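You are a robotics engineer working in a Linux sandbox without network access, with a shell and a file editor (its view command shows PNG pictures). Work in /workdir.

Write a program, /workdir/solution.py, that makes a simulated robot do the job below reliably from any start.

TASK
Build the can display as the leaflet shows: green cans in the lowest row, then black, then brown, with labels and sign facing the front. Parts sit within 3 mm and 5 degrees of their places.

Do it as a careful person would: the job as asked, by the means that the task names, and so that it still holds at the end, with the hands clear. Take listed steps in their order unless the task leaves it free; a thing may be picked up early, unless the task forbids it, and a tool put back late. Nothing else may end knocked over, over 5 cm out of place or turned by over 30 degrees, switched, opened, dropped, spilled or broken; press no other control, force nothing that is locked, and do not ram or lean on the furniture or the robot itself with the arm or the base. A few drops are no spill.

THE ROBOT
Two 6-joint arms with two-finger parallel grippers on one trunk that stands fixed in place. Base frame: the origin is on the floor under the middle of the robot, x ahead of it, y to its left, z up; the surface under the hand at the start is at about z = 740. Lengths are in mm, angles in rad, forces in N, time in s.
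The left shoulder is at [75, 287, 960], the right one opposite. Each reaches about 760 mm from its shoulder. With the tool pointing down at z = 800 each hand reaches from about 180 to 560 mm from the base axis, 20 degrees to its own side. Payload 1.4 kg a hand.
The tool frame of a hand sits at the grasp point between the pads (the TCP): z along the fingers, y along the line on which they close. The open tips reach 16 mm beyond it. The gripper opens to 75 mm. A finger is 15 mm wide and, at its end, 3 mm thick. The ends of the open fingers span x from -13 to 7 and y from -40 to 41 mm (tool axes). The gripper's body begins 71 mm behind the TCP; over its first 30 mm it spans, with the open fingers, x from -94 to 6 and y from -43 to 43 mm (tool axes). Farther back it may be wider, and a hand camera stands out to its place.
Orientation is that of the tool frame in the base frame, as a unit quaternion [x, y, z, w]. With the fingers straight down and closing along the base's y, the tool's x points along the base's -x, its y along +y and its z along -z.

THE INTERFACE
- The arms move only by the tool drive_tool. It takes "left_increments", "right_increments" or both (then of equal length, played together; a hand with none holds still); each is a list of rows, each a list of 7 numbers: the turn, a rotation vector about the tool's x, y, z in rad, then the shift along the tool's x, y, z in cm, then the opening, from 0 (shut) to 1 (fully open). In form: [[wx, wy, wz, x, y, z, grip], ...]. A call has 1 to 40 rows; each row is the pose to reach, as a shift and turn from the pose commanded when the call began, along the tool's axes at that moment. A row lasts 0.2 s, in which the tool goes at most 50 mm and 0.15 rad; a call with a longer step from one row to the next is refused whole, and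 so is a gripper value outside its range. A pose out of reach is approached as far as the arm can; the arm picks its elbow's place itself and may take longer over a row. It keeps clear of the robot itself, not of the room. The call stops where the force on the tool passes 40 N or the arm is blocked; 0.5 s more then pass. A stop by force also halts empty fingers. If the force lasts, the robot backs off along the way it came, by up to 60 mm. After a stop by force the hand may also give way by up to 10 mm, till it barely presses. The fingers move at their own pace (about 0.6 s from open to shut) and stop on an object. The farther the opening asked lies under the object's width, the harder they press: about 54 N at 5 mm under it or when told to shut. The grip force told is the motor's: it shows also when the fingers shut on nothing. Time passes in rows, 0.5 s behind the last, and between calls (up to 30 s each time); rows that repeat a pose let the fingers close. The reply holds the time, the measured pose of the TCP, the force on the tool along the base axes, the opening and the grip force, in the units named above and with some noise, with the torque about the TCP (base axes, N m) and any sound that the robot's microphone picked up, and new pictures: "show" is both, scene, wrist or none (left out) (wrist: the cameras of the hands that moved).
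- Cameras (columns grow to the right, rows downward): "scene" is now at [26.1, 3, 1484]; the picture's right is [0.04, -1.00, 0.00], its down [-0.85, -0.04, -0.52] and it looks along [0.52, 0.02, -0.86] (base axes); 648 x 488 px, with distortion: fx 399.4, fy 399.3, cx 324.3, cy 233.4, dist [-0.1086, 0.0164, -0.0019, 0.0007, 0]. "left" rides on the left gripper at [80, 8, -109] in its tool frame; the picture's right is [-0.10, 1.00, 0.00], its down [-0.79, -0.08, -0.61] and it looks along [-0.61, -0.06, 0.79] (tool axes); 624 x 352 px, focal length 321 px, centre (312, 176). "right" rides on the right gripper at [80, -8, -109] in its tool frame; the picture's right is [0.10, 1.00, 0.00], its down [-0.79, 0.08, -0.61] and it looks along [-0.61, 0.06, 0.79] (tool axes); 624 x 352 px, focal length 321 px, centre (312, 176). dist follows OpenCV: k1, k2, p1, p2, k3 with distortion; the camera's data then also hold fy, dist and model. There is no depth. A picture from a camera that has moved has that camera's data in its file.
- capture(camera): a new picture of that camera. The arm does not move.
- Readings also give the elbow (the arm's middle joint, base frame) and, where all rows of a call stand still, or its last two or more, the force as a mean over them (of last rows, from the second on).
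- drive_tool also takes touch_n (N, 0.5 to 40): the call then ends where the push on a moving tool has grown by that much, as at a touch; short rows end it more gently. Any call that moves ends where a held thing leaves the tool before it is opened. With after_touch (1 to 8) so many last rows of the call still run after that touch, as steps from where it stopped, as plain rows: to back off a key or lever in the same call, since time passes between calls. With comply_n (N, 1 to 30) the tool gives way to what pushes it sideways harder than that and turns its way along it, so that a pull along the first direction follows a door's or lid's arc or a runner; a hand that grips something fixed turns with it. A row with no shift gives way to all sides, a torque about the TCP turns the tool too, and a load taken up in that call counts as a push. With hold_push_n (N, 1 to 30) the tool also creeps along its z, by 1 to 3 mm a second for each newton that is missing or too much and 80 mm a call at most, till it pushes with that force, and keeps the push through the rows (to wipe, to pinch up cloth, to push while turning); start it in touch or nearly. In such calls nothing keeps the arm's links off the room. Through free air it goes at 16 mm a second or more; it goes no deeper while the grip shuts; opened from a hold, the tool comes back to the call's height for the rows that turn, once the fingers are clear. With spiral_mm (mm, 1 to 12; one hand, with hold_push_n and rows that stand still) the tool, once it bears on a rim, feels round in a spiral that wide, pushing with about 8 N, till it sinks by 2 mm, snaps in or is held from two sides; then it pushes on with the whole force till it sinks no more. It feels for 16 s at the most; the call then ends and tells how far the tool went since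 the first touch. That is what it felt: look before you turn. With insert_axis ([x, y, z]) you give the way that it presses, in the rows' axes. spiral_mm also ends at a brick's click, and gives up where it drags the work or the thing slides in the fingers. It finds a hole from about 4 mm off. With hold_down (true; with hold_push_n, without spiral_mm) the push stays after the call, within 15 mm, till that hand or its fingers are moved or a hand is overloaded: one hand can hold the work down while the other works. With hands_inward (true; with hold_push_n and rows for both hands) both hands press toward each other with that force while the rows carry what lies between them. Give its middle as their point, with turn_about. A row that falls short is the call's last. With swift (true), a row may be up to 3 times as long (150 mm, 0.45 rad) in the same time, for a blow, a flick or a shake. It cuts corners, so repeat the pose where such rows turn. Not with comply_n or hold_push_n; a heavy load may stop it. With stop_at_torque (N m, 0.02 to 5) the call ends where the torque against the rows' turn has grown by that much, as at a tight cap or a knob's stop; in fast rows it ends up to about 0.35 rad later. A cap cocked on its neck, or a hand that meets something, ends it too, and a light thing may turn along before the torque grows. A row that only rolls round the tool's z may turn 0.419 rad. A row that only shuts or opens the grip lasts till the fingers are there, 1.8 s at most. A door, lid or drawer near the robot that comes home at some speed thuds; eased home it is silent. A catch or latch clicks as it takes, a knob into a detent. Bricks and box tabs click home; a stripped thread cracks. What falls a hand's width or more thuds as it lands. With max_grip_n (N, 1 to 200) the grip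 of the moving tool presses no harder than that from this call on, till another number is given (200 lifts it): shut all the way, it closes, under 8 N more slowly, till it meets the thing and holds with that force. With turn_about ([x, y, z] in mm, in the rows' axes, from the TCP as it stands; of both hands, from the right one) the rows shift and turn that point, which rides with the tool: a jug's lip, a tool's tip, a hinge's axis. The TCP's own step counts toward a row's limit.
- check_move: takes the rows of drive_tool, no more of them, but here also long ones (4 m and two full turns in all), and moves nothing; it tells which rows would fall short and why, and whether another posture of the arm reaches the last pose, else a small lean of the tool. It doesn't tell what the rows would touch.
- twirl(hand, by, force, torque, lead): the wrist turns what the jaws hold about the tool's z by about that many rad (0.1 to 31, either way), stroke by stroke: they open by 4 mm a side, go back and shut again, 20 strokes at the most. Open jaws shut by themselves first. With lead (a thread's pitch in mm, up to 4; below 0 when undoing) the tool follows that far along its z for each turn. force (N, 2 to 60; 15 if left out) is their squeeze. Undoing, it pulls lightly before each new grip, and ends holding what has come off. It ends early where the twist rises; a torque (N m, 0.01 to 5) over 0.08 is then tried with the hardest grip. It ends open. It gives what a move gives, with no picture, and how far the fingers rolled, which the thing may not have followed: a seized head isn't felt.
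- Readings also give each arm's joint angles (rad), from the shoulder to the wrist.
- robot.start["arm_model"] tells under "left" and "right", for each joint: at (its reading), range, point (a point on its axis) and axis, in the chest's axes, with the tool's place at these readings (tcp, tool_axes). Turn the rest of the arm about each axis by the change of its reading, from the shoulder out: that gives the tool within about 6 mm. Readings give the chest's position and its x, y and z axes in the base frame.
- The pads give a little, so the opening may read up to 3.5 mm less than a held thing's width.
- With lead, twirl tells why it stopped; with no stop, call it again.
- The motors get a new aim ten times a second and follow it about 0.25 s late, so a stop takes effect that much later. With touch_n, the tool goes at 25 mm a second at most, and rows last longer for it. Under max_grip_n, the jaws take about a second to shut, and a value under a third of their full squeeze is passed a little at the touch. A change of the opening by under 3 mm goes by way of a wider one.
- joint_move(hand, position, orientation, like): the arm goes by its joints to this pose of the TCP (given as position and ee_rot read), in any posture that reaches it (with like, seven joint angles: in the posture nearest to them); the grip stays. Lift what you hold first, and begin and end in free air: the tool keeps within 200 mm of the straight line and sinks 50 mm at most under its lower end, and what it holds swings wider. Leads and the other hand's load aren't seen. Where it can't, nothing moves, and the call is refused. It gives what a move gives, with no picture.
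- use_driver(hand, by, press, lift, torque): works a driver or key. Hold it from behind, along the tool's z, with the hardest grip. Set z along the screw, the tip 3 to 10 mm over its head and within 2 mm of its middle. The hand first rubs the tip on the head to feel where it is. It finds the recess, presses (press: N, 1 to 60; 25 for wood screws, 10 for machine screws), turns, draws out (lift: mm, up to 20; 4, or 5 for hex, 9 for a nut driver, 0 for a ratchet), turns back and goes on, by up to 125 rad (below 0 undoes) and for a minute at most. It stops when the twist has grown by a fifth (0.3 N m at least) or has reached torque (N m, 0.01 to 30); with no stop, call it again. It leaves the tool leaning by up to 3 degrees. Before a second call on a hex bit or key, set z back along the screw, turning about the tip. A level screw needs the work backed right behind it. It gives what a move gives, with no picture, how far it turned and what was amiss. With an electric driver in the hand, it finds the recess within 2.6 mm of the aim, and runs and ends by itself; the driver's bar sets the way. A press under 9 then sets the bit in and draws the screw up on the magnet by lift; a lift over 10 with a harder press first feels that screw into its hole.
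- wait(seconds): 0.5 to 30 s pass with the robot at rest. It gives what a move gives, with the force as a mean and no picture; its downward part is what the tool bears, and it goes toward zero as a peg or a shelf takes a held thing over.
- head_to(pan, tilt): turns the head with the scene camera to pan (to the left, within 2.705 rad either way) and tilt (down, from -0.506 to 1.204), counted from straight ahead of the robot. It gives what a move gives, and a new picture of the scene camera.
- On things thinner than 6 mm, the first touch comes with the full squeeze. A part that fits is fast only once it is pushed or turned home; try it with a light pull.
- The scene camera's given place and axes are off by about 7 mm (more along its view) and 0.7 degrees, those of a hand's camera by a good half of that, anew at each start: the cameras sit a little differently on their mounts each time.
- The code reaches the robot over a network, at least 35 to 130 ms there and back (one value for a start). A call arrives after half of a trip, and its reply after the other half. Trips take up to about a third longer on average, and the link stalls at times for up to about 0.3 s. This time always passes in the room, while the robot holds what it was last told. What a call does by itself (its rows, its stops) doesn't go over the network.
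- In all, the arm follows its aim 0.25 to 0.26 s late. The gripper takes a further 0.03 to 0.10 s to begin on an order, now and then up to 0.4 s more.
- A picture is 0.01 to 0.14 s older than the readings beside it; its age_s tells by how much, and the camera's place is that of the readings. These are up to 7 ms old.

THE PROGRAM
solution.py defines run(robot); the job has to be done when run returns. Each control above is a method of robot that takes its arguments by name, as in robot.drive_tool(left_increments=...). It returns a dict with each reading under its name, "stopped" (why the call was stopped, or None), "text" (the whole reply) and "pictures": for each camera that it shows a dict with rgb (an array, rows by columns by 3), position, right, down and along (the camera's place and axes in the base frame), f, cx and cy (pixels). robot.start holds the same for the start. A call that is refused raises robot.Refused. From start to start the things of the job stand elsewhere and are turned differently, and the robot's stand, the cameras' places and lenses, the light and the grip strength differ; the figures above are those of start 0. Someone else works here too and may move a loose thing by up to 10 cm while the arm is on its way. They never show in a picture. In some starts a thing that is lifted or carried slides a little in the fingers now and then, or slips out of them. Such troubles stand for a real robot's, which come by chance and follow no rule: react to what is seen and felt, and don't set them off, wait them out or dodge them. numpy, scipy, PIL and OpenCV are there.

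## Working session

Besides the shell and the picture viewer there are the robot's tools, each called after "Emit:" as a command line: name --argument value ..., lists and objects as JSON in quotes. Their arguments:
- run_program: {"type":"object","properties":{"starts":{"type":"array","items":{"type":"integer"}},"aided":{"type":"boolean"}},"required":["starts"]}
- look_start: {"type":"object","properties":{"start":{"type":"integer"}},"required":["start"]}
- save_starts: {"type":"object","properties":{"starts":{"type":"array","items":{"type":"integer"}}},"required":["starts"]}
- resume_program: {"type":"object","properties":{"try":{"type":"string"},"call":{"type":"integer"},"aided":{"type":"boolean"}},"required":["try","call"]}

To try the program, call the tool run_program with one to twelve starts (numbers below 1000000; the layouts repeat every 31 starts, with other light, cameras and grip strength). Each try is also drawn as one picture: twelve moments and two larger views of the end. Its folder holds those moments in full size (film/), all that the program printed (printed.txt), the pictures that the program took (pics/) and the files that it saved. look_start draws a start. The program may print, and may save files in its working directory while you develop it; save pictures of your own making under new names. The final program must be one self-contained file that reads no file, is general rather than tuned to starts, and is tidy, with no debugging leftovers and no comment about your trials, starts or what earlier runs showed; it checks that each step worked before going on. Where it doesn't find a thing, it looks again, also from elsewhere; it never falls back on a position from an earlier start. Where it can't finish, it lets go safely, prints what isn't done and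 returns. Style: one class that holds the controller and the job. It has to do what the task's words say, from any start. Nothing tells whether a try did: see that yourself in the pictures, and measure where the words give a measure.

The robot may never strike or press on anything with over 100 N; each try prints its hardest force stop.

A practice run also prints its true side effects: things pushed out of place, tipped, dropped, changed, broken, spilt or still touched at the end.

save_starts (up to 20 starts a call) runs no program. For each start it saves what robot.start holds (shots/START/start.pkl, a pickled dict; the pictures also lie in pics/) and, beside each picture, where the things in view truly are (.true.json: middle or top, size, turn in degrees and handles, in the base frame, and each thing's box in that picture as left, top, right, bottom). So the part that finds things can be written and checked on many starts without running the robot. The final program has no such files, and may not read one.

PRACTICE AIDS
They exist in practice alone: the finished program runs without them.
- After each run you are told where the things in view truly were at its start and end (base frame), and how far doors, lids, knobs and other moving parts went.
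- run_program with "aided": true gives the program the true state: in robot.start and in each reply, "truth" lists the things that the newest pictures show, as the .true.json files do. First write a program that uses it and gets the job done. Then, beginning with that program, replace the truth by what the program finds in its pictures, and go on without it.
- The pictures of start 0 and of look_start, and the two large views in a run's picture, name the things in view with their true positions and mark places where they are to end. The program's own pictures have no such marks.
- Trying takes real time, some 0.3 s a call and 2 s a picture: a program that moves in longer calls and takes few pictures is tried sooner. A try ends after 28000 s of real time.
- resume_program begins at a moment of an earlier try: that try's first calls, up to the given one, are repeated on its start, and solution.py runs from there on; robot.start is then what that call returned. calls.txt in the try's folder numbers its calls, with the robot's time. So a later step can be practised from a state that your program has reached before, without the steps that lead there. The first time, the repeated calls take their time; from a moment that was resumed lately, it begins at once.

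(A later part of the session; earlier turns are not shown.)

```bash
cd /workdir && wc -l src/*.py dev/*.py && cat src/a_geo.py src/b_arm.py src/c_shapes.py src/c_work.py
```

```text
   108 src/a_geo.py
   111 src/b_arm.py
   198 src/c_shapes.py
    94 src/c_work.py
   235 src/d_vision.py
    88 src/d_words.py
   394 src/e_est.py
   217 src/f_move.py
   163 src/g_plan.py
   406 src/h_job.py
     4 src/z_run.py
    20 dev/a1.py
    19 dev/a2.py
     9 dev/a3.py
    15 dev/a4.py
     6 dev/a5.py
    22 dev/a6.py
    70 dev/ba.py
    44 dev/ba2.py
    23 dev/disc.py
     8 dev/dump.py
    59 dev/fake.py
    24 dev/fing.py
    52 dev/fing2.py
    42 dev/fing3.py
    85 dev/geo.py
    23 dev/h.py
    99 dev/harness.py
    31 dev/kin.py
    32 dev/lab.py
     9 dev/lab2.py
    22 dev/lab3.py
    14 dev/lab4.py
    19 dev/lab5.py
    29 dev/lib0.py
    21 dev/maps.py
     9 dev/mkrooms.py
    12 dev/mo.py
    17 dev/mont.py
    26 dev/r1.py
    15 dev/r2.py
    16 dev/s1.py
    14 dev/show.py
     3 dev/sub.py
    20 dev/sv.py
    11 dev/t1.py
    38 dev/t2.py
     9 dev/t3.py
    31 dev/t4.py
    11 dev/t5.py
     9 dev/tab.py
    10 dev/tab2.py
   112 dev/vis0.py
  3178 total
"""Builds the can display: base turned to the front, sides, shelves, sign, then the cans.

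Every picture is matched against edge models of the parts. One Kalman filter holds the
parts' poses together with the errors of the arms and cameras. Units are mm, rad and N.
"""
from itertools import product
from types import SimpleNamespace as Record

import cv2
import numpy as np
from scipy.ndimage import gaussian_filter
from scipy.sparse.csgraph import dijkstra
from scipy.spatial.transform import Rotation

RAD = np.pi / 180
X, Y, Z = range(3)
EX, EY, EZ = np.eye(3)
TABLE = 740.0


# ------------------------------------------------------------------ poses (4 x 4 matrices)

def norm(v):
    return np.linalg.norm(v, axis=-1)


def unit(v):
    v = np.asarray(v, float)
    return v / np.maximum(norm(v), 1e-9)[..., None]


def wrap(angle, period=2 * np.pi):
    return (angle + period / 2) % period - period / 2


def pose(position, rotation):
    t = np.eye(4)
    t[:3, 3], t[:3, :3] = position, rotation
    return t


def shift(x=0.0, y=0.0, z=0.0):
    return pose((x, y, z), np.eye(3))


def spin(axis, angle):
    """The turn about X, Y or Z; an array of angles gives an array of poses."""
    t = np.tile(np.eye(4), np.shape(angle) + (1, 1))
    a, b = (axis + 1) % 3, (axis + 2) % 3
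    t[..., a, a] = t[..., b, b] = np.cos(angle)
    t[..., b, a], t[..., a, b] = np.sin(angle), -np.sin(angle)
    return t


def flat(x, y, yaw, z=TABLE):
    return shift(x, y, z) @ spin(Z, yaw)


def about(point, motion):
    return shift(*point) @ motion @ shift(*-np.asarray(point, float))


def inverse(t):
    return np.linalg.inv(t)


def apply(t, points):
    return np.asarray(points, float) @ np.swapaxes(t[..., :3, :3], -1, -2) + (
        t[..., None, :3, 3] if t.ndim > 2 else t[:3, 3])


def nudge(vector):
    """The pose with this shift (first three numbers) and rotation vector (last three)."""
    return pose(vector[:3], cv2.Rodrigues(np.array(vector[3:], float))[0])


def offset(a, b):
    """The vector v for which a @ nudge(v) is b."""
    step = inverse(a) @ b
    return np.concatenate([step[:3, 3], Rotation.from_matrix(step[:3, :3]).as_rotvec()])


def adjoint(t):
    """Turns a small nudge of the frame t into the same motion, as a nudge of t's parent."""
    result = np.zeros((6, 6))
    result[:3, :3] = result[3:, 3:] = t[:3, :3]
    result[:3, 3:] = np.cross(t[:3, 3], t[:3, :3].T).T
    return result


def between(a, b, step, turn):
    """Poses on the straight way from a (left out) to b, at most this far apart."""
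    v = offset(a, b)
    count = int(max(norm(v[:3]) / step, norm(v[3:]) / turn)) + 1
    return [a @ nudge(v * (i + 1) / count) for i in range(count)]


def yaw_of(t):
    return np.arctan2(t[1, 0] - t[0, 1], t[0, 0] + t[1, 1])


def tilt_of(t):
    return np.arccos(np.clip(t[2, 2], -1, 1))


def spread(mm, degrees):
    """Six standard deviations of a nudge, from one or three numbers for shift and turn each."""
    return np.concatenate([np.ones(3) * mm, np.ones(3) * degrees * RAD])


# ------------------------------------------------------------------ the arms

JOINTS = [0, 1, 3, 4, 5, 6]
JOINT_AXES = (Z, Y, Y, Y, X, Z)
LINK_MASSES = ((1, (132, 0, 0), 1.4), (2, (126, 0, 0), 1.0), (3, (0, 0, -74), 0.45),
               (4, (0, 0, -35), 0.4), (6, (-40, 0, -90), 0.65))
STIFFNESS = np.array([80, 80, 80, 5, 5, 5]) * 1000.0
FRICTION_LAG = np.array([[9, 27, 22, 22, 15, 15], [-9, -19, -22, -20, -16, -15]]) / 1000
LEAST_BEND = 0.12
FULL_OPENING = 75.0
TIP = 15.5
DOWN = spin(Y, np.pi)

# Balls (x, y, z, radius) that fill a finger, with y counted from its pad, and the rest of a hand.
FINGER_BALLS = np.array([
    (4.5, 1, 14.5, 1), (-4.5, 1, 14.5, 1), (5, 2, 7, 2), (-3, 2, 7, 2), (-10, 2, 7, 2),
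    (5, 2.5, -2, 2.5), (-6, 2.5, -2, 2.5), (-17, 2.5, -2, 2.5), (5, 3.5, -14, 3.5),
    (-6, 3.5, -14, 3.5), (-16, 3.5, -14, 3.5), (-26, 3.5, -14, 3.5), (2, 7, -32, 7),
    (-18, 7, -32, 7), (-38, 7, -32, 7), (-2, 11, -54, 11), (-26, 11, -54, 11), (-52, 11, -54, 11)])
PALM_BALLS = np.array(
    [(x, y, -86, 17) for x in (-9, -33, -56, -79) for y in (-33, -11, 11, 33)]
    + [(-45, 0, z, 36) for z in (-125, -165)]
    + [(88, 0, -119, 29), (50, 0, -135, 12), (20, 0, -140, 12)])
FINGERS = 2 * len(FINGER_BALLS)


def arm_geometry(start, name):
    """The arm as a chain of plain turns and shifts, from the model that the robot tells."""
    model = start['arm_model'][name]
    at, limits, point, axis = (np.array(model[key], float)[JOINTS] for key in ('at', 'range', 'point', 'axis'))
    outward = np.cross(axis[1], EZ)
    outward *= np.sign(outward @ (point[1] - point[0]))
    heading = np.arctan2(outward[1], outward[0])
    plane = inverse(shift(*point[0]) @ spin(Z, heading))
    p, a = apply(plane, point), axis @ plane[:3, :3].T
    sign = np.sign([a[0, Z], a[1, Y], a[2, Y], a[3, Y], a[4, X], a[5, Z]])
    a = a * sign[:, None]
    pitch = [np.arctan2(-v[Z], v[X]) for v in (p[2] - p[1], p[3] - p[2], a[4])]
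    angles = np.array([heading, *np.diff(pitch, prepend=0), -np.arcsin(a[5, Y]), at[5] * sign[5]])
    drop = (p[4] - p[3]) @ np.cross(a[4], EY)
    links = [shift(), shift(p[1, X], 0, p[1, Z]), shift(norm(p[2] - p[1])), shift(norm(p[3] - p[2])),
             shift(z=drop), shift(), shift()]
    arm = Record(root=point[0] + start['chest position'], sign=sign, zero=angles - at * sign,
                 limits=limits, links=links)
    limits[2] = np.sort((np.maximum(limits[2] * sign[2] + arm.zero[2], LEAST_BEND) - arm.zero[2]) * sign[2])
    tool = pose(np.array(model['tcp']) - point[0], Rotation.from_matrix(np.transpose(model['tool_axes'])).as_matrix())
    links[6] = inverse(link_frames(arm, at)[5]) @ tool
    return arm


def link_frames(arm, joints):
    """The frames of the six links and of the tool, seen from the arm's root."""
    angles = joints * arm.sign + arm.zero
    frames, t = [], np.eye(4)
    for i, axis in enumerate(JOINT_AXES):
        t = t @ arm.links[i] @ spin(axis, angles[..., i])
        frames.append(t)
    return np.stack(frames + [t @ arm.links[6]], axis=-3)


def solve_arm(arm, tool):
    """The joints that give these tool poses, and how far (rad) the elbow is from stretched."""
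    wrist = tool @ inverse(arm.links[6])
    x, y, z = np.moveaxis(wrist[..., :3, 3], -1, 0)
    heading = np.arctan2(y, x)
    r = spin(Z, -heading) @ wrist
    pitch = np.arctan2(r[..., 0, 2], r[..., 2, 2])
    upper, fore, drop = arm.links[2][X, 3], arm.links[3][X, 3], arm.links[4][Z, 3]
    out = np.hypot(x, y) - arm.links[1][X, 3] - drop * np.sin(pitch)
    up = z - arm.links[1][Z, 3] - drop * np.cos(pitch)
    elbow = np.arccos(np.clip((out ** 2 + up ** 2 - upper ** 2 - fore ** 2) / (2 * upper * fore), -1, 1))
    shoulder = -np.arctan2(up, out) - np.arctan2(fore * np.sin(elbow), upper + fore * np.cos(elbow))
    angles = np.stack([heading, shoulder, elbow, pitch - shoulder - elbow,
                       -np.arcsin(np.clip(r[..., 1, 2], -1, 1)), np.arctan2(r[..., 1, 0], r[..., 1, 1])], axis=-1)
    middle = arm.limits.mean(axis=1)
    return middle + wrap((angles - arm.zero) * arm.sign - middle), elbow


def joint_axes(arm, frames):
    """The directions of the six joint axes and a point on each."""
    axes = np.stack([frames[..., i, :3, axis] for i, axis in enumerate(JOINT_AXES)], axis=-2)
    return axes * arm.sign[:, None], frames[..., :6, :3, 3]


def torques(arm, frames, link, point, force):
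    """The joint torques (N mm) of a force that acts on this point of a link."""
    axes, pivots = joint_axes(arm, frames)
    where = apply(frames[..., link, :, :], [point])
    return (axes * np.cross(where - pivots, force)).sum(axis=-1) * (np.arange(6) <= link)


def error_terms(arm, joints, lag):
    """What a joint's true angle may differ by from its reading: a constant, flex, sag and play."""
    frames = link_frames(arm, joints)
    weight = sum(torques(arm, frames, link, point, -9.81 * kg * EZ) for link, point, kg in LINK_MASSES)
    lag = lag * np.ones_like(joints)
    return np.stack([np.ones_like(lag), lag, weight / 1000, np.tanh(lag / 0.01)], axis=-2)


def arm_balls(frames, opening):
    """Centres and radii of balls that fill the arm: the fingers first, the upper arm last."""
    hand = np.vstack([FINGER_BALLS, FINGER_BALLS * (1, -1, 1, 1), PALM_BALLS])
    groups = ((6, hand), (3, np.array([(20, 0, -70, 40), (0, 0, 0, 42)])),
              (2, np.array([(x, 0, 0, 42) for x in range(0, 250, 50)])),
              (1, np.array([(x, 0, 0, 45) for x in range(100, 250, 50)])))
    centres = np.concatenate([apply(frames[..., link, :, :], balls[:, :3]) for link, balls in groups], axis=-2)
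    half = np.asarray(opening)[..., None, None] / 2 * frames[..., 6, None, :3, Y]
    centres[..., :FINGERS, :] += half * np.repeat([1, -1], FINGERS // 2)[:, None]
    return centres, np.concatenate([balls[:, 3] for _, balls in groups])


# ------------------------------------------------------------------ the parts
# A part's origin is the middle of its underside. Its front is -y; a side's low step is at -x.

BASE_TOP, SLOT_X, SLOT_HALF, SLOT_DEPTH = 25.0, 115.0, 105.5, 15.0
STEPS = ((-75.0, 28.0), (-13.0, 58.0), (49.0, 88.0))
POST_X, POST_TOP, POST_NOTCH, SIGN_NOTCH = 93.0, 175.0, 15.0, 8.0
SHELF_TOP, WELL_DEPTH = 12.0, 6.0
WELLS = {'long row': (-75.0, 0.0, 75.0), 'short row': (-40.0, 40.0)}
CAN_RADIUS, CAN_TOP = 26.5, 56.0
ROW_COLOURS = ('green', 'black', 'brown')
STANDING = spin(X, np.pi / 2)
NONE = np.zeros(3)


def edge(a, b, faces, darker=NONE, step=4.0):
    """Samples of an edge: point, direction, the normals of its two faces, and the darker way."""
    a, b = np.array(a, float), np.array(b, float)
    count = max(1, round(norm(b - a) / step))
    samples = np.tile(np.array([a, unit(b - a), *faces, darker], float), (count, 1, 1))
    samples[:, 0] += np.outer((np.arange(count) + 0.5) / count, b - a)
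    return samples


def ring(x, z, radius, count, darker=0.0):
    """The rim of a round hole in a level face."""
    out = spin(Z, np.arange(count) * 2 * np.pi / count)[:, :3, X]
    return np.stack([(x, 0, z) + radius * out, np.cross(EZ, out), EZ + 0 * out, -out, -darker * out], axis=1)


def rectangle(x0, x1, y0, y1):
    return [(x0, y0), (x1, y0), (x1, y1), (x0, y1)]


def sides_of(outline):
    corners = np.c_[outline, np.zeros(len(outline))]
    ends = np.roll(corners, -1, axis=0)
    normals = unit(np.cross(ends - corners, EZ))
    return zip(corners, ends, normals, np.roll(normals, 1, axis=0))


def prism(outline, low, high, step=4.0):
    edges = []
    for a, b, normal, before in sides_of(outline):
        edges += [edge(a + high * EZ, b + high * EZ, (EZ, normal), step=step),
                  edge(a + low * EZ, b + low * EZ, (-EZ, normal), step=step),
                  edge(a + low * EZ, a + high * EZ, (before, normal), step=step)]
    return np.vstack(edges)


def dark_patch(outline, height):
    return np.vstack([edge(a + height * EZ, b + height * EZ, (EZ, NONE), -normal)
                      for a, b, normal, _ in sides_of(outline)])


def make_shape(kind, edges, boxes, kg, **more):
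    """Boxes are (low corner, high corner). Marks are points of the front that are greener than plain."""
    boxes = np.array(boxes, float)
    corners = np.array([corner for box in boxes for corner in product(*box.T)])
    shape = Record(kind=kind, edges=edges, boxes=boxes, kg=kg, pegs=(), slits=(), marks=None, round=False,
                   middle=corners.mean(axis=0), hull=np.vstack([corners, edges[::4, 0]]), symmetric=False, pale=False)
    vars(shape).update(more)
    return shape


def front_marks(half, y, heights):
    return np.array([(x, y, z) for x in np.linspace(-half, half, 21) for z in heights])


def base_shape():
    slots = [dark_patch(rectangle(x - 5, x + 5, -SLOT_HALF, SLOT_HALF), BASE_TOP) for x in (-SLOT_X, SLOT_X)]
    edges = np.vstack([prism(rectangle(-135, 135, -120, 120), 0, BASE_TOP, 5), *slots])
    return make_shape('base', edges, [((-135, -120, 0), (135, 120, BASE_TOP))], 1.0,
                      marks=front_marks(85, -120, (10, 12.5, 15)), plain=-0.14, symmetric=True,
                      slits=[(x, y, BASE_TOP) for x in (-SLOT_X, SLOT_X) for y in range(-90, 91, 20)])


def side_shape():
    outline = [(-105, 0), (105, 0), (105, 175), (96.25, 175), (96.25, 160), (89.75, 160), (89.75, 175),
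               (81, 175), (81, 88), (19, 88), (19, 58), (-43, 58), (-43, 28), (-105, 28)]
    boxes = [((x, -4.5, 0), (105, 4.5, z)) for x, z in ((-105, 28), (-43, 58), (19, 88), (81, 175))]
    shape = make_shape('side', prism(outline, -4.5, 4.5, 3.5) @ STANDING[:3, :3].T, boxes, 0.08,
                       pegs=[(x, z, 16.3, 3.8) for x, z in STEPS], middle=np.array([33.0, 0, 49]), pale=True)
    shape.hull = np.vstack([shape.hull, [(x, 0, z + 16.3) for x, z in STEPS]])
    return shape


def shelf_shape(kind):
    edges = [prism(rectangle(-128, 128, -30, 30), 0, SHELF_TOP, 5)]
    edges += [ring(x, SHELF_TOP, 27.3, 36) for x in WELLS[kind]]
    edges += [ring(x, SHELF_TOP, 4.1, 10, darker=1.0) for x in (-SLOT_X, SLOT_X)]
    return make_shape(kind, np.vstack(edges), [((-128, -30, 0), (128, 30, SHELF_TOP))], 0.09, symmetric=True)


def sign_shape():
    outline = [(-128, 0), (-120.5, 0), (-120.5, 8), (-109.5, 8), (-109.5, 0), (109.5, 0), (109.5, 8),
               (120.5, 8), (120.5, 0), (128, 0), (128, 60), (-128, 60)]
    edges = np.vstack([prism(outline, -2.5, 2.5, 3.5), dark_patch(rectangle(-104.5, 104.5, 9.5, 53.5), 2.5)])
    return make_shape('sign', edges @ STANDING[:3, :3].T, [((-128, -2.5, 0), (128, 2.5, 60))], 0.05,
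                      marks=front_marks(95, -2.5, (15, 22, 48)), plain=0.05, symmetric=True, pale=True)


def can_shape():
    rim = ring(0, CAN_TOP - 1, CAN_RADIUS, 40)
    box = ((-CAN_RADIUS, -CAN_RADIUS, 0), (CAN_RADIUS, CAN_RADIUS, CAN_TOP))
    hull = np.vstack([rim[::3, 0] * (1, 1, 0) + z * EZ for z in (0, CAN_TOP / 2, CAN_TOP)])
    return make_shape('can', rim, [box], 0.13, round=True, hull=hull)


def finger_edges(opening):
    """The outline of both fingers in the tool's frame, as the hand's own camera sees it."""
    edges = []
    for side in (1, -1):
        for a, b, darker in (((5, -0.15, TIP), (-5.6, -0.15, TIP), -EZ),
                             ((-5.6, -0.15, TIP), (-42.8, 1, -30), EY),
                             ((8.5, 1.3, TIP), (9, 6.2, -13.8), -EY),
                             ((9, 6.2, -13.8), (9.3, 21, -50), -EY)):
            a, b = (np.array([a, b]) + EY * opening / 2) * (1, side, 1)
            edges.append(edge(a, b, (EX, NONE), darker * (1, side, 1), 2.0))
    return np.vstack(edges)


def outline_from(shape, eye):
    """A shape's edges, with the outlines of its round pieces as they lie for this eye."""
    if shape.round:
        toward = unit(eye * (1, 1, 0))
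        graze = np.arccos(min(1.0, CAN_RADIUS / max(norm(eye[:2]), 1)))
        out = -shape.edges[:, 3]
        facing = out @ toward > np.cos(graze)
        arcs = []
        for keep, radius, z in ((~facing, 26.5, 55.3), (facing, 26.2, 53.0), (facing, 26.3, 0.8)):
            arc = shape.edges[keep].copy()
            arc[:, 0] = out[keep] * radius + z * EZ
            arc[:, 2:4] = unit(eye - arc[:, 0])[:, None] * [[1], [0]]
            arcs.append(arc)
        if graze > 0.2:
            for way in apply(spin(Z, np.array([graze, -graze])), [toward])[:, 0]:
                arcs.append(edge(26.2 * way + 4 * EZ, 26.2 * way + 51 * EZ, (toward, NONE), step=3.5))
        return np.vstack(arcs)
    edges = [shape.edges]
    for x, z, height, radius in shape.pegs:
        toward = unit((eye - (x, 0, 0)) * (1, 1, 0))
        for way in (np.cross(EZ, toward), np.cross(toward, EZ)):
            foot = (x, 0, z) + radius * way
            edges.append(edge(foot + 2 * EZ, foot + (height - radius) * EZ, (toward, NONE), step=3.0))
    return np.vstack(edges)


SHAPES = {shape.kind: shape for shape in (
    base_shape(), side_shape(), shelf_shape('long row'), shelf_shape('short row'), sign_shape(), can_shape())}


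# ------------------------------------------------------------------ solids: what is in the way

def solids_of(boxes, t, is_round=False):
    """Each solid is (pose of its middle, half sizes, whether it is a cylinder)."""
    return [(t @ shift(*(low + high) / 2), (high - low) / 2, is_round) for low, high in np.array(boxes, float)]


def distances(points, solids):
    """The signed distance from each point to the nearest of the solids, up to 200 mm."""
    cloud = points.reshape(-1, 3)
    nearest = np.full(len(cloud), 200.0)
    for t, half, is_round in solids:
        local = np.abs((cloud - t[:3, 3]) @ t[:3, :3])
        beyond = local - half
        if is_round:
            beyond[:, X], beyond[:, Y] = np.hypot(local[:, X], local[:, Y]) - half[X], -1e3
        worst = np.maximum(np.maximum(beyond[:, X], beyond[:, Y]), beyond[:, Z])
        near = np.flatnonzero(worst < nearest)
        exact = norm(np.maximum(beyond[near], 0)) + np.minimum(worst[near], 0)
        nearest[near] = np.minimum(nearest[near], exact)
    return nearest.reshape(points.shape[:-1])


def behind_solids(eye, points, solids, grow):
    """Whether the solids, grown by so much, hide each point from the eye."""
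    hidden = np.zeros(len(points), bool)
    for t, half, is_round in solids:
        start, way = (points - t[:3, 3]) @ t[:3, :3], (eye - points) @ t[:3, :3] + 1e-9
        a, b = (-half - grow - start) / way, (half + grow - start) / way
        enter, leave = np.minimum(a, b), np.maximum(a, b)
        if is_round:
            speed = (way[:, :2] ** 2).sum(axis=1)
            middle = -(start * way)[:, :2].sum(axis=1) / speed
            chord = middle ** 2 - ((start[:, :2] ** 2).sum(axis=1) - (half[X] + grow) ** 2) / speed
            chord = np.sqrt(np.maximum(chord, 0))
            enter[:, X], leave[:, X] = middle - chord, middle + chord
        hidden |= np.maximum(enter.max(axis=1), 0) < np.minimum(leave.min(axis=1), 1)
    return hidden


def behind_balls(eye, points, centres, radii):
    rays, to_ball = points - eye, centres - eye
    length = norm(rays)[:, None]
    along = rays @ to_ball.T / length
    return (((to_ball ** 2).sum(axis=1) - along ** 2 < radii ** 2) & (along > 0) & (along < length)).any(axis=1)


# ------------------------------------------------------------------ where parts go and how they are taken

def make_places():
    """The places of the display in the base's frame, in the leaflet's order."""
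    def place(name, kind, t, colour=None):
        return Record(name=name, kind=kind, pose=t, colour=colour, part=None)

    floor, rows = BASE_TOP - SLOT_DEPTH, list(zip(('lowest', 'middle', 'top'), ('long row', 'long row', 'short row'), STEPS))
    places = [place(f'{name} side', 'side', flat(x, 0, np.pi / 2, floor)) for name, x in (('left', -SLOT_X), ('right', SLOT_X))]
    places += [place(f'{name} shelf', kind, shift(0, y, floor + z)) for name, kind, (y, z) in rows]
    places.append(place('sign', 'sign', shift(0, POST_X, floor + POST_TOP - POST_NOTCH - SIGN_NOTCH)))
    for (name, kind, (y, z)), colour in list(zip(rows, ROW_COLOURS))[::-1]:
        places += [place(f'{colour} can {i + 1} of the {name} row', 'can', shift(x, y, floor + z + SHELF_TOP - WELL_DEPTH), colour)
                   for i, x in enumerate(WELLS[kind])]
    return places


def pinches(spots, headings, tilts, width, play, by_tips=False, best_tilt=0):
    """Rows of (tool pose, width, opening, cost). A spot is the TCP, or the lowest point of the tips, and a cost."""
    rows = []
    for (x, y, z, cost), heading, tilt in product(spots, headings, np.array(tilts) * RAD):
        z += (TIP * np.cos(tilt) + 5.5 * abs(np.sin(tilt))) * by_tips
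        tool = shift(x, y, z) @ spin(Z, heading * RAD) @ spin(Y, -tilt) @ DOWN
        rows.append((tool, width, min(width + 2 * play, FULL_OPENING), cost + (8 if best_tilt else 2) * (tilt - best_tilt * RAD) ** 2))
    return rows


def make_grasps(kind):
    if kind == 'base':
        rows = pinches([(x, y, BASE_TOP - 12, abs(y) / 100) for x in (-127.5, 127.5) for y in range(-80, 81, 40)],
                       (90, -90), (10, 20, 30, 40, 50), 15, 3.3, by_tips=True, best_tilt=40)
    elif kind == 'side':
        rows = pinches([(33, 0, 70, 0), (55, 0, 68, 0.7)], (0,), range(20, 66, 5), 9, 14)
        rows += pinches([(93, 0, 140, 3)], (0, 180), range(0, 50, 10), 9, 14)
    elif kind == 'sign':
        rows = pinches([(x, 0, 44, abs(x) / 25) for x in range(-80, 81, 20)], (0, 180), range(0, 56, 5), 5, 16)
    elif kind == 'can':
        rows = pinches([(0, 0, 38, 0), (0, 0, 46, 0.8)], range(0, 360, 10), range(10, 61, 10), 53, 11)
    else:
        wells = np.array(WELLS[kind])
        rows = pinches([(x, 0, 2.5, abs(x) / 25) for x in (0, 20, -20, 45, -45)], (0, 180), range(-20, 51, 10), 60, 8, by_tips=True)
        rows += pinches([(x, 0, SHELF_TOP - WELL_DEPTH, WEB_COST) for x in (wells[1:] + wells[:-1]) / 2],
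                        (90, -90), range(0, 51, 10), wells[1] - wells[0] - 53.6, 10, by_tips=True)
    return Record(**{key: np.array(column) for key, column in zip(('tools', 'widths', 'openings', 'costs'), zip(*rows))})


WEB_COST = 5.0
GRASPS = {kind: make_grasps(kind) for kind in SHAPES}
HOVER, LIFT = 48.0, 22.0


def backed(tools, far=HOVER):
    """The tool poses from which a grasp is approached: above it and behind it."""
    result = np.array(tools)
    result[..., :3, 3] += far * unit(EZ - result[..., :3, Z])
    return result


def way_in(kind, press):
    """The poses through which a part is worked into its place, which is the origin.

    The part goes in askew with one corner first, which finds the opening and leads the rest.
    All poses from the second on ask for so many mm more depth than the part can have there.
    """
    def askew(corner, at, roll, pitch, yaw=0.0):
        turn = spin(Z, yaw * RAD) @ spin(Y, pitch * RAD) @ spin(X, roll * RAD)
        return shift(*at) @ about(corner, turn)

    def circle(z, radius):
        return [shift(radius * np.cos(a), radius * np.sin(a), z) for a in np.arange(1, 8) * np.pi / 3]

    if kind == 'side':
        toe, top = (-105, 0, 0), SLOT_DEPTH
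        return [askew(toe, (10, 3.5, top + 8), 8, -5), askew(toe, (10, 3.5, top - press), 8, -5),
                askew(toe, (10, -4, top - press - 1), 8, -5), askew(toe, (8, 0, top - 8), 2, -5),
                askew(toe, (-4, 0, top - 9), 0, -5), askew(toe, (-3, 0, 0), 0, -2), shift(-1, 0, -press)]
    if kind == 'sign':
        toe, top = (SLOT_X, 0, 0), POST_NOTCH + SIGN_NOTCH
        return [askew(toe, (0, 3.5, top + 7), 8, 3), askew(toe, (0, 3.5, top - press), 8, 3),
                askew(toe, (0, -5, top - press - 1), 8, 3), askew(toe, (0, 0, top - 11), 4, 3.5, -1),
                askew(toe, (0, 0, top - 11), 4, 1.5, -1), askew(toe, (0, 0, top - 11), 4, 1.3, 1.4),
                shift(0, 0, 4), shift(4, 0, 3), shift(-4, 0, 2), shift(0, 0, -press)]
    if kind == 'can':
        toe = (CAN_RADIUS, 0, 0)
        return [askew(toe, (-6, 0, WELL_DEPTH + 7), 0, 8), askew(toe, (-6, 0, 2), 0, 8), askew(toe, (1, 0, 0), 0, 8),
                askew(toe, (4, 0, -press / 2), 0, 6), shift(2.5, 0, -press), shift(0, 0, -press)]
    return [shift(z=23), shift(z=16 - press), *circle(14 - press, 2.2), shift(z=3), *circle(-press, 1.2)[::2], shift(z=-press)]


def over_place(kind):
    """The pose of a part, seen from its place, at which its way in begins."""
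    return shift(0, 0 if kind == 'side' else -14, 12) @ way_in(kind, 0)[0]
```

```bash
cd /workdir && cat src/e_est.py
```

```text
# ------------------------------------------------------------------ the robot at work

STOCK = {'base': 1, 'long row': 2, 'short row': 1, 'side': 2, 'sign': 1, 'can': 8}
REST_FLOOR = TABLE + 8
FREE = 1e4
SURE_OF_FRONT, GOOD_PLAN, ATTEMPTS = 0.12, 12.0, 10
BASE_SPOT, FACING = (360.0, 0.0), -np.pi / 2
BASE_DRAG, BASE_GYRATION = 6.5, 105.0
UNSEEN_ROOM = [((150, -900, 0), (1000, 900, TABLE + 185)), ((620, -900, 0), (1000, 900, 1200)),
               ((-300, 465, 0), (1000, 900, 2000))]
# Per arm: the place of its root; zero, flex, sag and play of its joints; its camera's mount; the remainder.
ARM_DOUBT = np.array([spread(18, 1.0), [0.03, 0.03, 0.04, 0.08, 0.06, 0.06], [0.15] * 3 + [0.4] * 3,
                      [0.002] * 3 + [0.02] * 3, [0.003] * 6, spread((3, 3, 4.5), 0.3), spread(0.7, 0.17)])
JOINT_DRIFT = np.array([0.02, 0.02, 0.03, 0.1, 0.07, 0.07])
JOLT = np.array([[0.2], [0.15], [0.3], [0.1], [0.5], [0], [3]])
ROOT, ERRORS, MOUNT, SLACK = 0, slice(1, 5), 5, 6


class DisplayBuilder:
    """Keeps a picture of the world, moves the arms in it and builds the display."""

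    def __init__(self, robot):
        self.robot = robot
        self.random = np.random.default_rng(0)
        self.state, self.covariance = np.zeros(0), np.zeros((0, 0))
        self.head = Record(name='scene', slot=self.allot(spread((6, 6, 9), 0.6)))
        self.left, self.right = self.hands = [self.make_hand(name) for name in ('left', 'right')]
        self.parts, self.base = [], None
        self.room = Record(parent=None, pose=shift(), slot=self.allot(np.zeros(6)), front=175.0, left=450.0,
                           rest=[], solids=solids_of(UNSEEN_ROOM, shift()))
        self.places = make_places()
        self.take_readings(robot.start)

    def make_hand(self, name):
        start = self.robot.start
        arm = arm_geometry(start, name)
        joints = np.array(start[name + '_joint angles'])[JOINTS]
        tool = shift(*arm.root) @ link_frames(arm, joints)[6]
        view = make_view(start['pictures'][name])
        mask_own_hand(view, inverse(tool) @ view.told, FULL_OPENING)
        return Record(name=name, arm=arm, slot=self.allot(ARM_DOUBT.ravel()), joints=joints, aim=joints, command=tool,
                      mount=inverse(tool) @ view.told, field=Record(mask=view.mask, focal=view.focal, centre=view.centre),
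                      grip=FULL_OPENING, lag=np.zeros(6),
                      way=np.zeros(6, int), lags=FRICTION_LAG.copy(), side=1 if name == 'left' else -1, held=None)

    # ---- what is believed about arms, cameras and parts

    def allot(self, doubt):
        first = len(self.state)
        self.state = np.concatenate([self.state, np.zeros(len(doubt))])
        self.covariance = np.pad(self.covariance, (0, len(doubt)))
        self.covariance[first:, first:] = np.diag(np.square(doubt))
        return np.arange(first, len(self.state))

    def errors(self, hand):
        return self.state[hand.slot].reshape(-1, 6)

    def true_joints(self, hand):
        terms = error_terms(hand.arm, hand.joints, hand.joints - hand.aim)
        return hand.joints + (terms * self.errors(hand)[ERRORS]).sum(axis=0)

    def root(self, hand):
        return shift(*hand.arm.root) @ nudge(self.errors(hand)[ROOT])

    def links(self, hand, joints):
        frames = self.root(hand) @ link_frames(hand.arm, joints)
        frames[..., 6, :, :] = frames[..., 6, :, :] @ nudge(self.errors(hand)[SLACK])
        return frames

    def frame(self, thing):
        """The true pose of a hand, a view or a part, and its nudge per change of the state."""
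        rates = np.zeros((6, len(self.state)))
        if thing is None:
            return shift(), rates
        if hasattr(thing, 'arm'):
            frames = self.links(thing, self.true_joints(thing))
            tool = frames[6]
            axes, pivots = joint_axes(thing.arm, frames)
            twists = np.c_[np.cross(axes, tool[:3, 3] - pivots) @ tool[:3, :3], axes @ tool[:3, :3]].T
            terms = error_terms(thing.arm, thing.joints, thing.joints - thing.aim)
            rates[:, thing.slot] = np.hstack([adjoint(inverse(tool) @ self.root(thing)),
                                              *(twists * term for term in terms), np.zeros((6, 6)), np.eye(6)])
            return tool, rates
        local = thing.pose @ nudge(self.state[thing.slot])
        outer, rates = self.frame(thing.parent)
        rates = adjoint(inverse(local)) @ rates
        rates[:, thing.slot] += np.eye(6)
        return outer @ local, rates

    def where(self, thing):
        return self.frame(thing)[0]

    def relation(self, viewer, thing):
        """The pose of a thing as seen from another, and its nudge per change of the state."""
        (a, a_rates), (b, b_rates) = self.frame(viewer), self.frame(thing)
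        seen = inverse(a) @ b
        return seen, b_rates - adjoint(inverse(seen)) @ a_rates

    def doubt(self, viewer, thing):
        rates = self.relation(viewer, thing)[1]
        return rates @ self.covariance @ rates.T

    def fuse(self, viewer, thing, seen, information):
        """Takes in a measured pose of a thing: one iterated Kalman update."""
        total = np.zeros(len(self.state))
        for _ in range(3):
            expected, rates = self.relation(viewer, thing)
            cross = self.covariance @ rates.T
            gain = cross @ np.linalg.solve(np.eye(6) + information @ rates @ cross, information)
            step = gain @ (offset(expected, seen) + rates @ total) - total
            self.state, total = self.state + step, total + step
        self.covariance = self.covariance - gain @ cross.T
        self.covariance = (self.covariance + self.covariance.T) / 2
        for part in self.parts:
            part.pose = part.pose @ nudge(self.state[part.slot])
            self.state[part.slot] = 0

    def pin(self, viewer, thing, seen, doubt):
        self.fuse(viewer, thing, seen, np.diag(1 / np.square(doubt)))

    def loosen(self, part, doubt):
        self.covariance[part.slot, part.slot] += np.square(doubt)

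    def restate(self, slot, rates):
        """Lets these numbers of the state stand for this mix of the old ones."""
        self.covariance[slot] = rates @ self.covariance
        self.covariance[:, slot] = self.covariance @ rates.T

    def attach(self, part, parent):
        """Makes a part ride with a hand or another part, or with nothing."""
        part.pose, rates = self.relation(parent, part)
        part.parent = parent
        self.restate(part.slot, rates)

    def put(self, part, parent, t, doubt):
        """Forgets where a part was and takes it to be at t."""
        part.parent, part.pose = parent, t
        self.restate(part.slot, np.zeros((6, len(self.state))))
        self.loosen(part, doubt)

    def turn_belief(self, part, angle):
        """Turns what is believed of a part about its own upright axis."""
        part.pose = part.pose @ spin(Z, angle)
        self.restate(part.slot, adjoint(spin(Z, -angle)) @ np.eye(len(self.state))[part.slot])

    def take_readings(self, reply):
        for hand in self.hands:
            joints = np.array(reply[hand.name + '_joint angles'])[JOINTS]
            if reply.get('stopped'):
                hand.command = shift(*hand.arm.root) @ link_frames(hand.arm, joints)[6]
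                hand.aim = joints
            kept, slack = np.exp(-norm(joints - hand.joints) / 0.6), hand.slot[-6:]
            self.state[slack] *= kept
            self.restate(slack, kept * np.eye(len(self.state))[slack])
            self.covariance[slack, slack] += (1 - kept ** 2) * ARM_DOUBT[SLACK] ** 2
            swing = np.minimum(np.abs(joints - hand.aim - hand.lag), 0.05)
            self.covariance[hand.slot[6:12], hand.slot[6:12]] += (JOINT_DRIFT * swing) ** 2
            hand.joints, hand.lag, hand.opening = joints, joints - hand.aim, reply[hand.name + '_grip_width']

    def of_kind(self, *kinds):
        return [part for part in self.parts if part.shape.kind in kinds]

    def known(self, *kinds):
        return [part for part in self.of_kind(*kinds) if not part.lost]

    def solids(self, parts):
        return [solid for part in parts for solid in solids_of(part.shape.boxes, self.where(part), part.shape.round)]

    def in_room(self, solids):
        t = self.where(self.room)
        return [(t @ middle, half, is_round) for middle, half, is_round in solids]

    def balls(self, hand):
        return arm_balls(self.links(hand, self.true_joints(hand)), hand.opening)

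    # ---- seeing

    def picture(self, camera):
        """A new view from the head or a hand."""
        view = make_view(self.robot.capture(camera=camera.name)['pictures'][camera.name])
        if camera is self.head:
            view.parent, view.pose, view.slot = None, view.told, camera.slot
            return view
        view.parent, view.pose, view.slot = camera, camera.mount, camera.slot.reshape(-1, 6)[MOUNT]
        if camera.opening > FULL_OPENING - 3 and np.trace(self.doubt(camera, view)[:3, :3]) > 0.5:
            self.match_fingers(view, camera)
        mask_own_hand(view, self.relation(camera, view)[0], camera.opening)
        view.maps.clear()
        return view

    def match_fingers(self, view, hand):
        """Finds how the camera really sits on the hand, from the fingers in its picture."""
        expected = self.relation(view, hand)[0]
        edges = finger_edges(hand.opening)
        edges = edges[project(view, apply(expected, edges[:, 0]))[:, 1] < 255]
        fit = match(view, edges, expected, self.doubt(view, hand), self.random)
        if fit.share > 0.5 and fit.lead > 0.05:
            self.take_fit(view, hand, fit)

    def take_fit(self, view, thing, fit):
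        floor = np.diag(spread(0.1 + norm(fit.pose[:3, 3]) / 1500, 0.1) ** 2)
        self.fuse(view, thing, fit.seen, fit.information @ inverse(np.eye(6) + floor @ fit.information))

    def unhidden(self, view, camera, points, part=None):
        """Which points of the room this view shows. The part that they lie on hides none of them."""
        shown = in_picture(view, apply(inverse(camera), points))
        if shown.any():
            eye, rest = camera[:3, 3], points[shown]
            if not hasattr(view, 'solids'):
                view.solids = [(other, self.solids([other])) for other in self.parts if not other.lost]
                view.balls = [self.balls(hand) for hand in self.hands if hand is not view.parent]
            solids = self.in_room(self.room.rest) + [solid for other, own in view.solids if other is not part for solid in own]
            hidden = behind_solids(eye, rest, solids, -0.3)
            for centres, radii in view.balls:
                hidden |= behind_balls(eye, rest, centres, radii + 5)
            shown[shown] = ~hidden
        return shown

    def visible_edges(self, view, camera, shape, t, part=None):
        eye = apply(inverse(t), camera[:3, 3])
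        edges = outline_from(shape, eye)
        rays = unit(eye - edges[:, 0])
        facing = np.einsum('nkj,nj->nk', edges[:, 2:4], rays).max(axis=1) > 0.08
        edges = edges[facing & (np.abs((edges[:, 1] * rays).sum(axis=1)) < 0.95)]
        edges = edges[self.unhidden(view, camera, apply(t, edges[:, 0]), part)]
        if shape.round:
            return edges
        return edges[~behind_solids(eye, edges[:, 0], solids_of(shape.boxes[:3] if shape.pegs else shape.boxes, shift()), -0.6)]

    def fit_part(self, view, part, leeway=0.0):
        """The fit of a part in a view, or None if too little of it is in sight."""
        camera, t = self.where(view), self.where(part)
        edges = self.visible_edges(view, camera, part.shape, t, part)
        if len(edges) < 25:
            return None
        doubt = self.doubt(view, part) + np.diag(spread(0.3, 0.1) ** 2 + leeway ** 2)
        fit = match(view, edges, inverse(camera) @ t, doubt, self.random)
        moved = norm(project(view, apply(fit.pose, edges[:, 0])) - project(view, apply(inverse(camera) @ t, edges[:, 0])))
        if moved.mean() > 6:
            edges = self.visible_edges(view, t @ inverse(fit.pose), part.shape, t, part)
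            if len(edges) < 25:
                return None
            again = refine(view, edges, inverse(camera) @ t, doubt, fit.pose)
            vars(fit).update(vars(again))
        fit.count = len(edges)
        fit.good = fit.share > 0.5 and fit.lead > 0.06 and fit.surprise < 30
        return fit

    def look(self, camera):
        """Takes a picture and brings every part in it up to date. Gives the view."""
        view = self.picture(camera)
        view.seen = []
        self.match_all(view)
        self.match_each(view)
        if len(view.odd) > len(view.seen):
            self.loosen(camera, spread(2, 0.2) if camera is self.head else (ARM_DOUBT * JOLT).ravel())
            self.match_all(view)
            self.match_each(view)
        for part, share in view.odd:
            if part.parent is None:
                leeway = self.standing_doubt(part.shape, 6, 2.5)
                fit = self.fit_part(view, part, leeway)
                if fit and fit.good and fit.share > max(0.62, min(share + 0.15, 0.75)):
                    self.loosen(part, leeway)
                    self.take_fit(view, part, fit)
                    view.seen.append(part.number)
        view.missed = [part.number for part, share in view.odd if share < 0.35 and part.number not in view.seen]
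        for number in view.missed:
            self.parts[number].misses += 1
        for number in view.seen:
            self.parts[number].misses = 0
            self.read_print(view, self.parts[number])
        return view

    def match_all(self, view):
        """Where the camera's pose is in doubt, finds it from all standing parts at once."""
        parts = [part for part in self.parts if not part.lost and (part.parent is None or part.place)]
        if not parts or np.trace(self.doubt(view, parts[0])[:3, :3]) < 25:
            return
        camera, anchor = self.where(view), self.where(parts[0])
        edges = []
        for part in parts:
            t = self.where(part)
            own, t = self.visible_edges(view, camera, part.shape, t, part), inverse(anchor) @ t
            edges.append(own @ t[:3, :3].T + np.outer(np.eye(5)[0], t[:3, 3]))
        edges = np.vstack(edges)
        if len(edges) > 60:
            fit = match(view, edges, inverse(camera) @ anchor, self.doubt(view, parts[0]), self.random)
            if fit.share > 0.2 and fit.lead > 0.03:
                middle = shift(*edges[:, 0].mean(axis=0))
                rough = adjoint(middle) * spread(3, 0.8)
                self.fuse(view, parts[0], fit.seen, fit.information @ inverse(np.eye(6) + rough @ rough.T @ fit.information))

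    def match_each(self, view):
        """Fits the parts one by one, the best shown first. Those in sight that do not fit are odd."""
        eye = self.where(view)
        waiting = [(len(self.visible_edges(view, eye, part.shape, self.where(part), part)), part.number)
                   for part in self.parts if not part.lost and part.number not in view.seen]
        waiting = [self.parts[i] for count, i in sorted(waiting, reverse=True) if count >= 25]
        for _ in range(2):
            before, view.odd = len(view.seen), []
            for part in waiting:
                fit = self.fit_part(view, part)
                if fit and fit.good:
                    self.take_fit(view, part, fit)
                    view.seen.append(part.number)
                elif fit:
                    view.odd.append((part, fit.share))
            waiting = [part for part in waiting if part.number not in view.seen]
            if len(view.seen) == before:
                break

    def read_print(self, view, part):
        """Learns from what is printed on a part which way it faces."""
        camera, t = self.where(view), self.where(part)
        scale = view.focal[0] / norm(t[:3, 3] - camera[:3, 3])

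        def sample(points, normals):
            points, normals = apply(t, points), normals @ t[:3, :3].T
            facing = (unit(camera[:3, 3] - points) * normals).sum(axis=-1)
            shown = self.unhidden(view, camera, points.reshape(-1, 3), part).reshape(facing.shape)
            colours = np.maximum(colours_at(view, project(view, apply(inverse(camera), points))), 0) + 8
            return colours, shown * np.maximum(facing - 0.2, 0)

        if part.shape.round:
            colours, weights = sample(26.2 * LABEL_NORMALS + LABEL_HEIGHTS[:, None, None] * EZ, LABEL_NORMALS)
            if weights.sum() > 100:
                self.read_label(part, colours, weights, np.sqrt(weights.sum()) * scale / 20)
        elif part.shape.marks is not None and part.place is None:
            for sign in (1, -1):
                colours, weights = sample(part.shape.marks * (sign, sign, 1), -sign * EY)
                greenness = np.log(colours[:, 1] / colours[:, 0]) - part.shape.plain
                part.front += sign * scale * np.mean(weights * np.clip(greenness / 0.1, -1, 1.5))
            if part.front < 0:
                self.turn_belief(part, np.pi)
                part.front *= -1

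    def read_label(self, part, colours, weights, worth):
        scores = max((label_match(colours, weights, colour) for colour in ROW_COLOURS), key=np.max)
        turn, lead = lead_of(scores)
        worth *= np.clip(lead / 0.2, 0.2, 1)
        part.tones.append((*label_tones(colours, weights, turn), worth))
        part.label = 0.6 * part.label + worth * scores
        turn, part.front = lead_of(part.label)
        part.label = np.roll(part.label, -turn)
        self.turn_belief(part, turn * RAD)

    def colour_of(self, can):
        """The three greenest cans are the green ones, and the two brownest of the rest the brown."""
        def tone(part, which):
            tones = np.array(part.tones + [(-0.1, -0.5, 0.01)])
            return np.average(tones[:, which], weights=tones[:, 2])

        cans = sorted(self.of_kind('can'), key=lambda part: -tone(part, 0))
        cans[3:] = sorted(cans[3:], key=lambda part: -tone(part, 1))
        return ('green', 'green', 'green', 'brown', 'brown', 'black', 'black', 'black')[
            [part.number for part in cans].index(can.number)]

    def search(self, view, shape, floor, low, high, most, part=None):
        """Fits of a shape, upright on this floor, in places that no other part takes. The best come first."""
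        camera = self.where(view)
        taken = self.solids([other for other in self.parts if other is not part and not other.lost])
        doubt = np.diag(spread((3, 3, 5), (0.5, 0.5, 2)) ** 2)
        fits = []
        for t, merit in candidates(view, camera, shape, floor, low, high, 6 + 2 * most):
            edges = self.visible_edges(view, camera, shape, t, part)
            if len(edges) >= (30 if shape.round else 60) and np.mean(distances(apply(t, shape.hull), taken) < 0) < 0.1:
                fits.append(match(view, edges, inverse(camera) @ t, doubt, self.random))
                fits[-1].place, fits[-1].merit = t, merit
        return sorted((fit for fit in fits if fit.share > 0.4), key=lambda fit: -fit.merit - 0.3 * fit.share)

    def discover(self, view):
        """Adds the parts that this view shows and that were not known yet, or were lost."""
        for kind, count in STOCK.items():
            shape, wanted = SHAPES[kind], count - len(self.known(kind))
            floor = REST_FLOOR if shape.pale else TABLE
            for fit in self.search(view, shape, floor, (180, -620), (800, 620), wanted) if wanted else []:
                overlap = np.mean(distances(apply(fit.place, shape.hull), self.solids(self.known(*STOCK))) < 2)
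                if len(self.known(kind)) < count and overlap < 0.1:
                    if len(self.of_kind(kind)) < count:
                        self.parts.append(Record(number=len(self.parts), shape=shape, slot=self.allot(np.zeros(6)),
                                                 lost=True, place=None))
                    part = next(part for part in self.of_kind(kind) if part.lost)
                    vars(part).update(lost=False, misses=0, front=0.0, tones=[], label=np.zeros(360))
                    self.put(part, None, fit.place, self.standing_doubt(shape, 30, 5))
                    self.take_fit(view, part, fit)
        vars(view).pop('solids', None)

    @staticmethod
    def standing_doubt(shape, mm, degrees):
        lean = {'side': (1.5, 0.1), 'sign': (3.0, 0.1)}.get(shape.kind, (0.03, 0.03))
        return spread((mm, mm, 0.2), (*lean, degrees))
```

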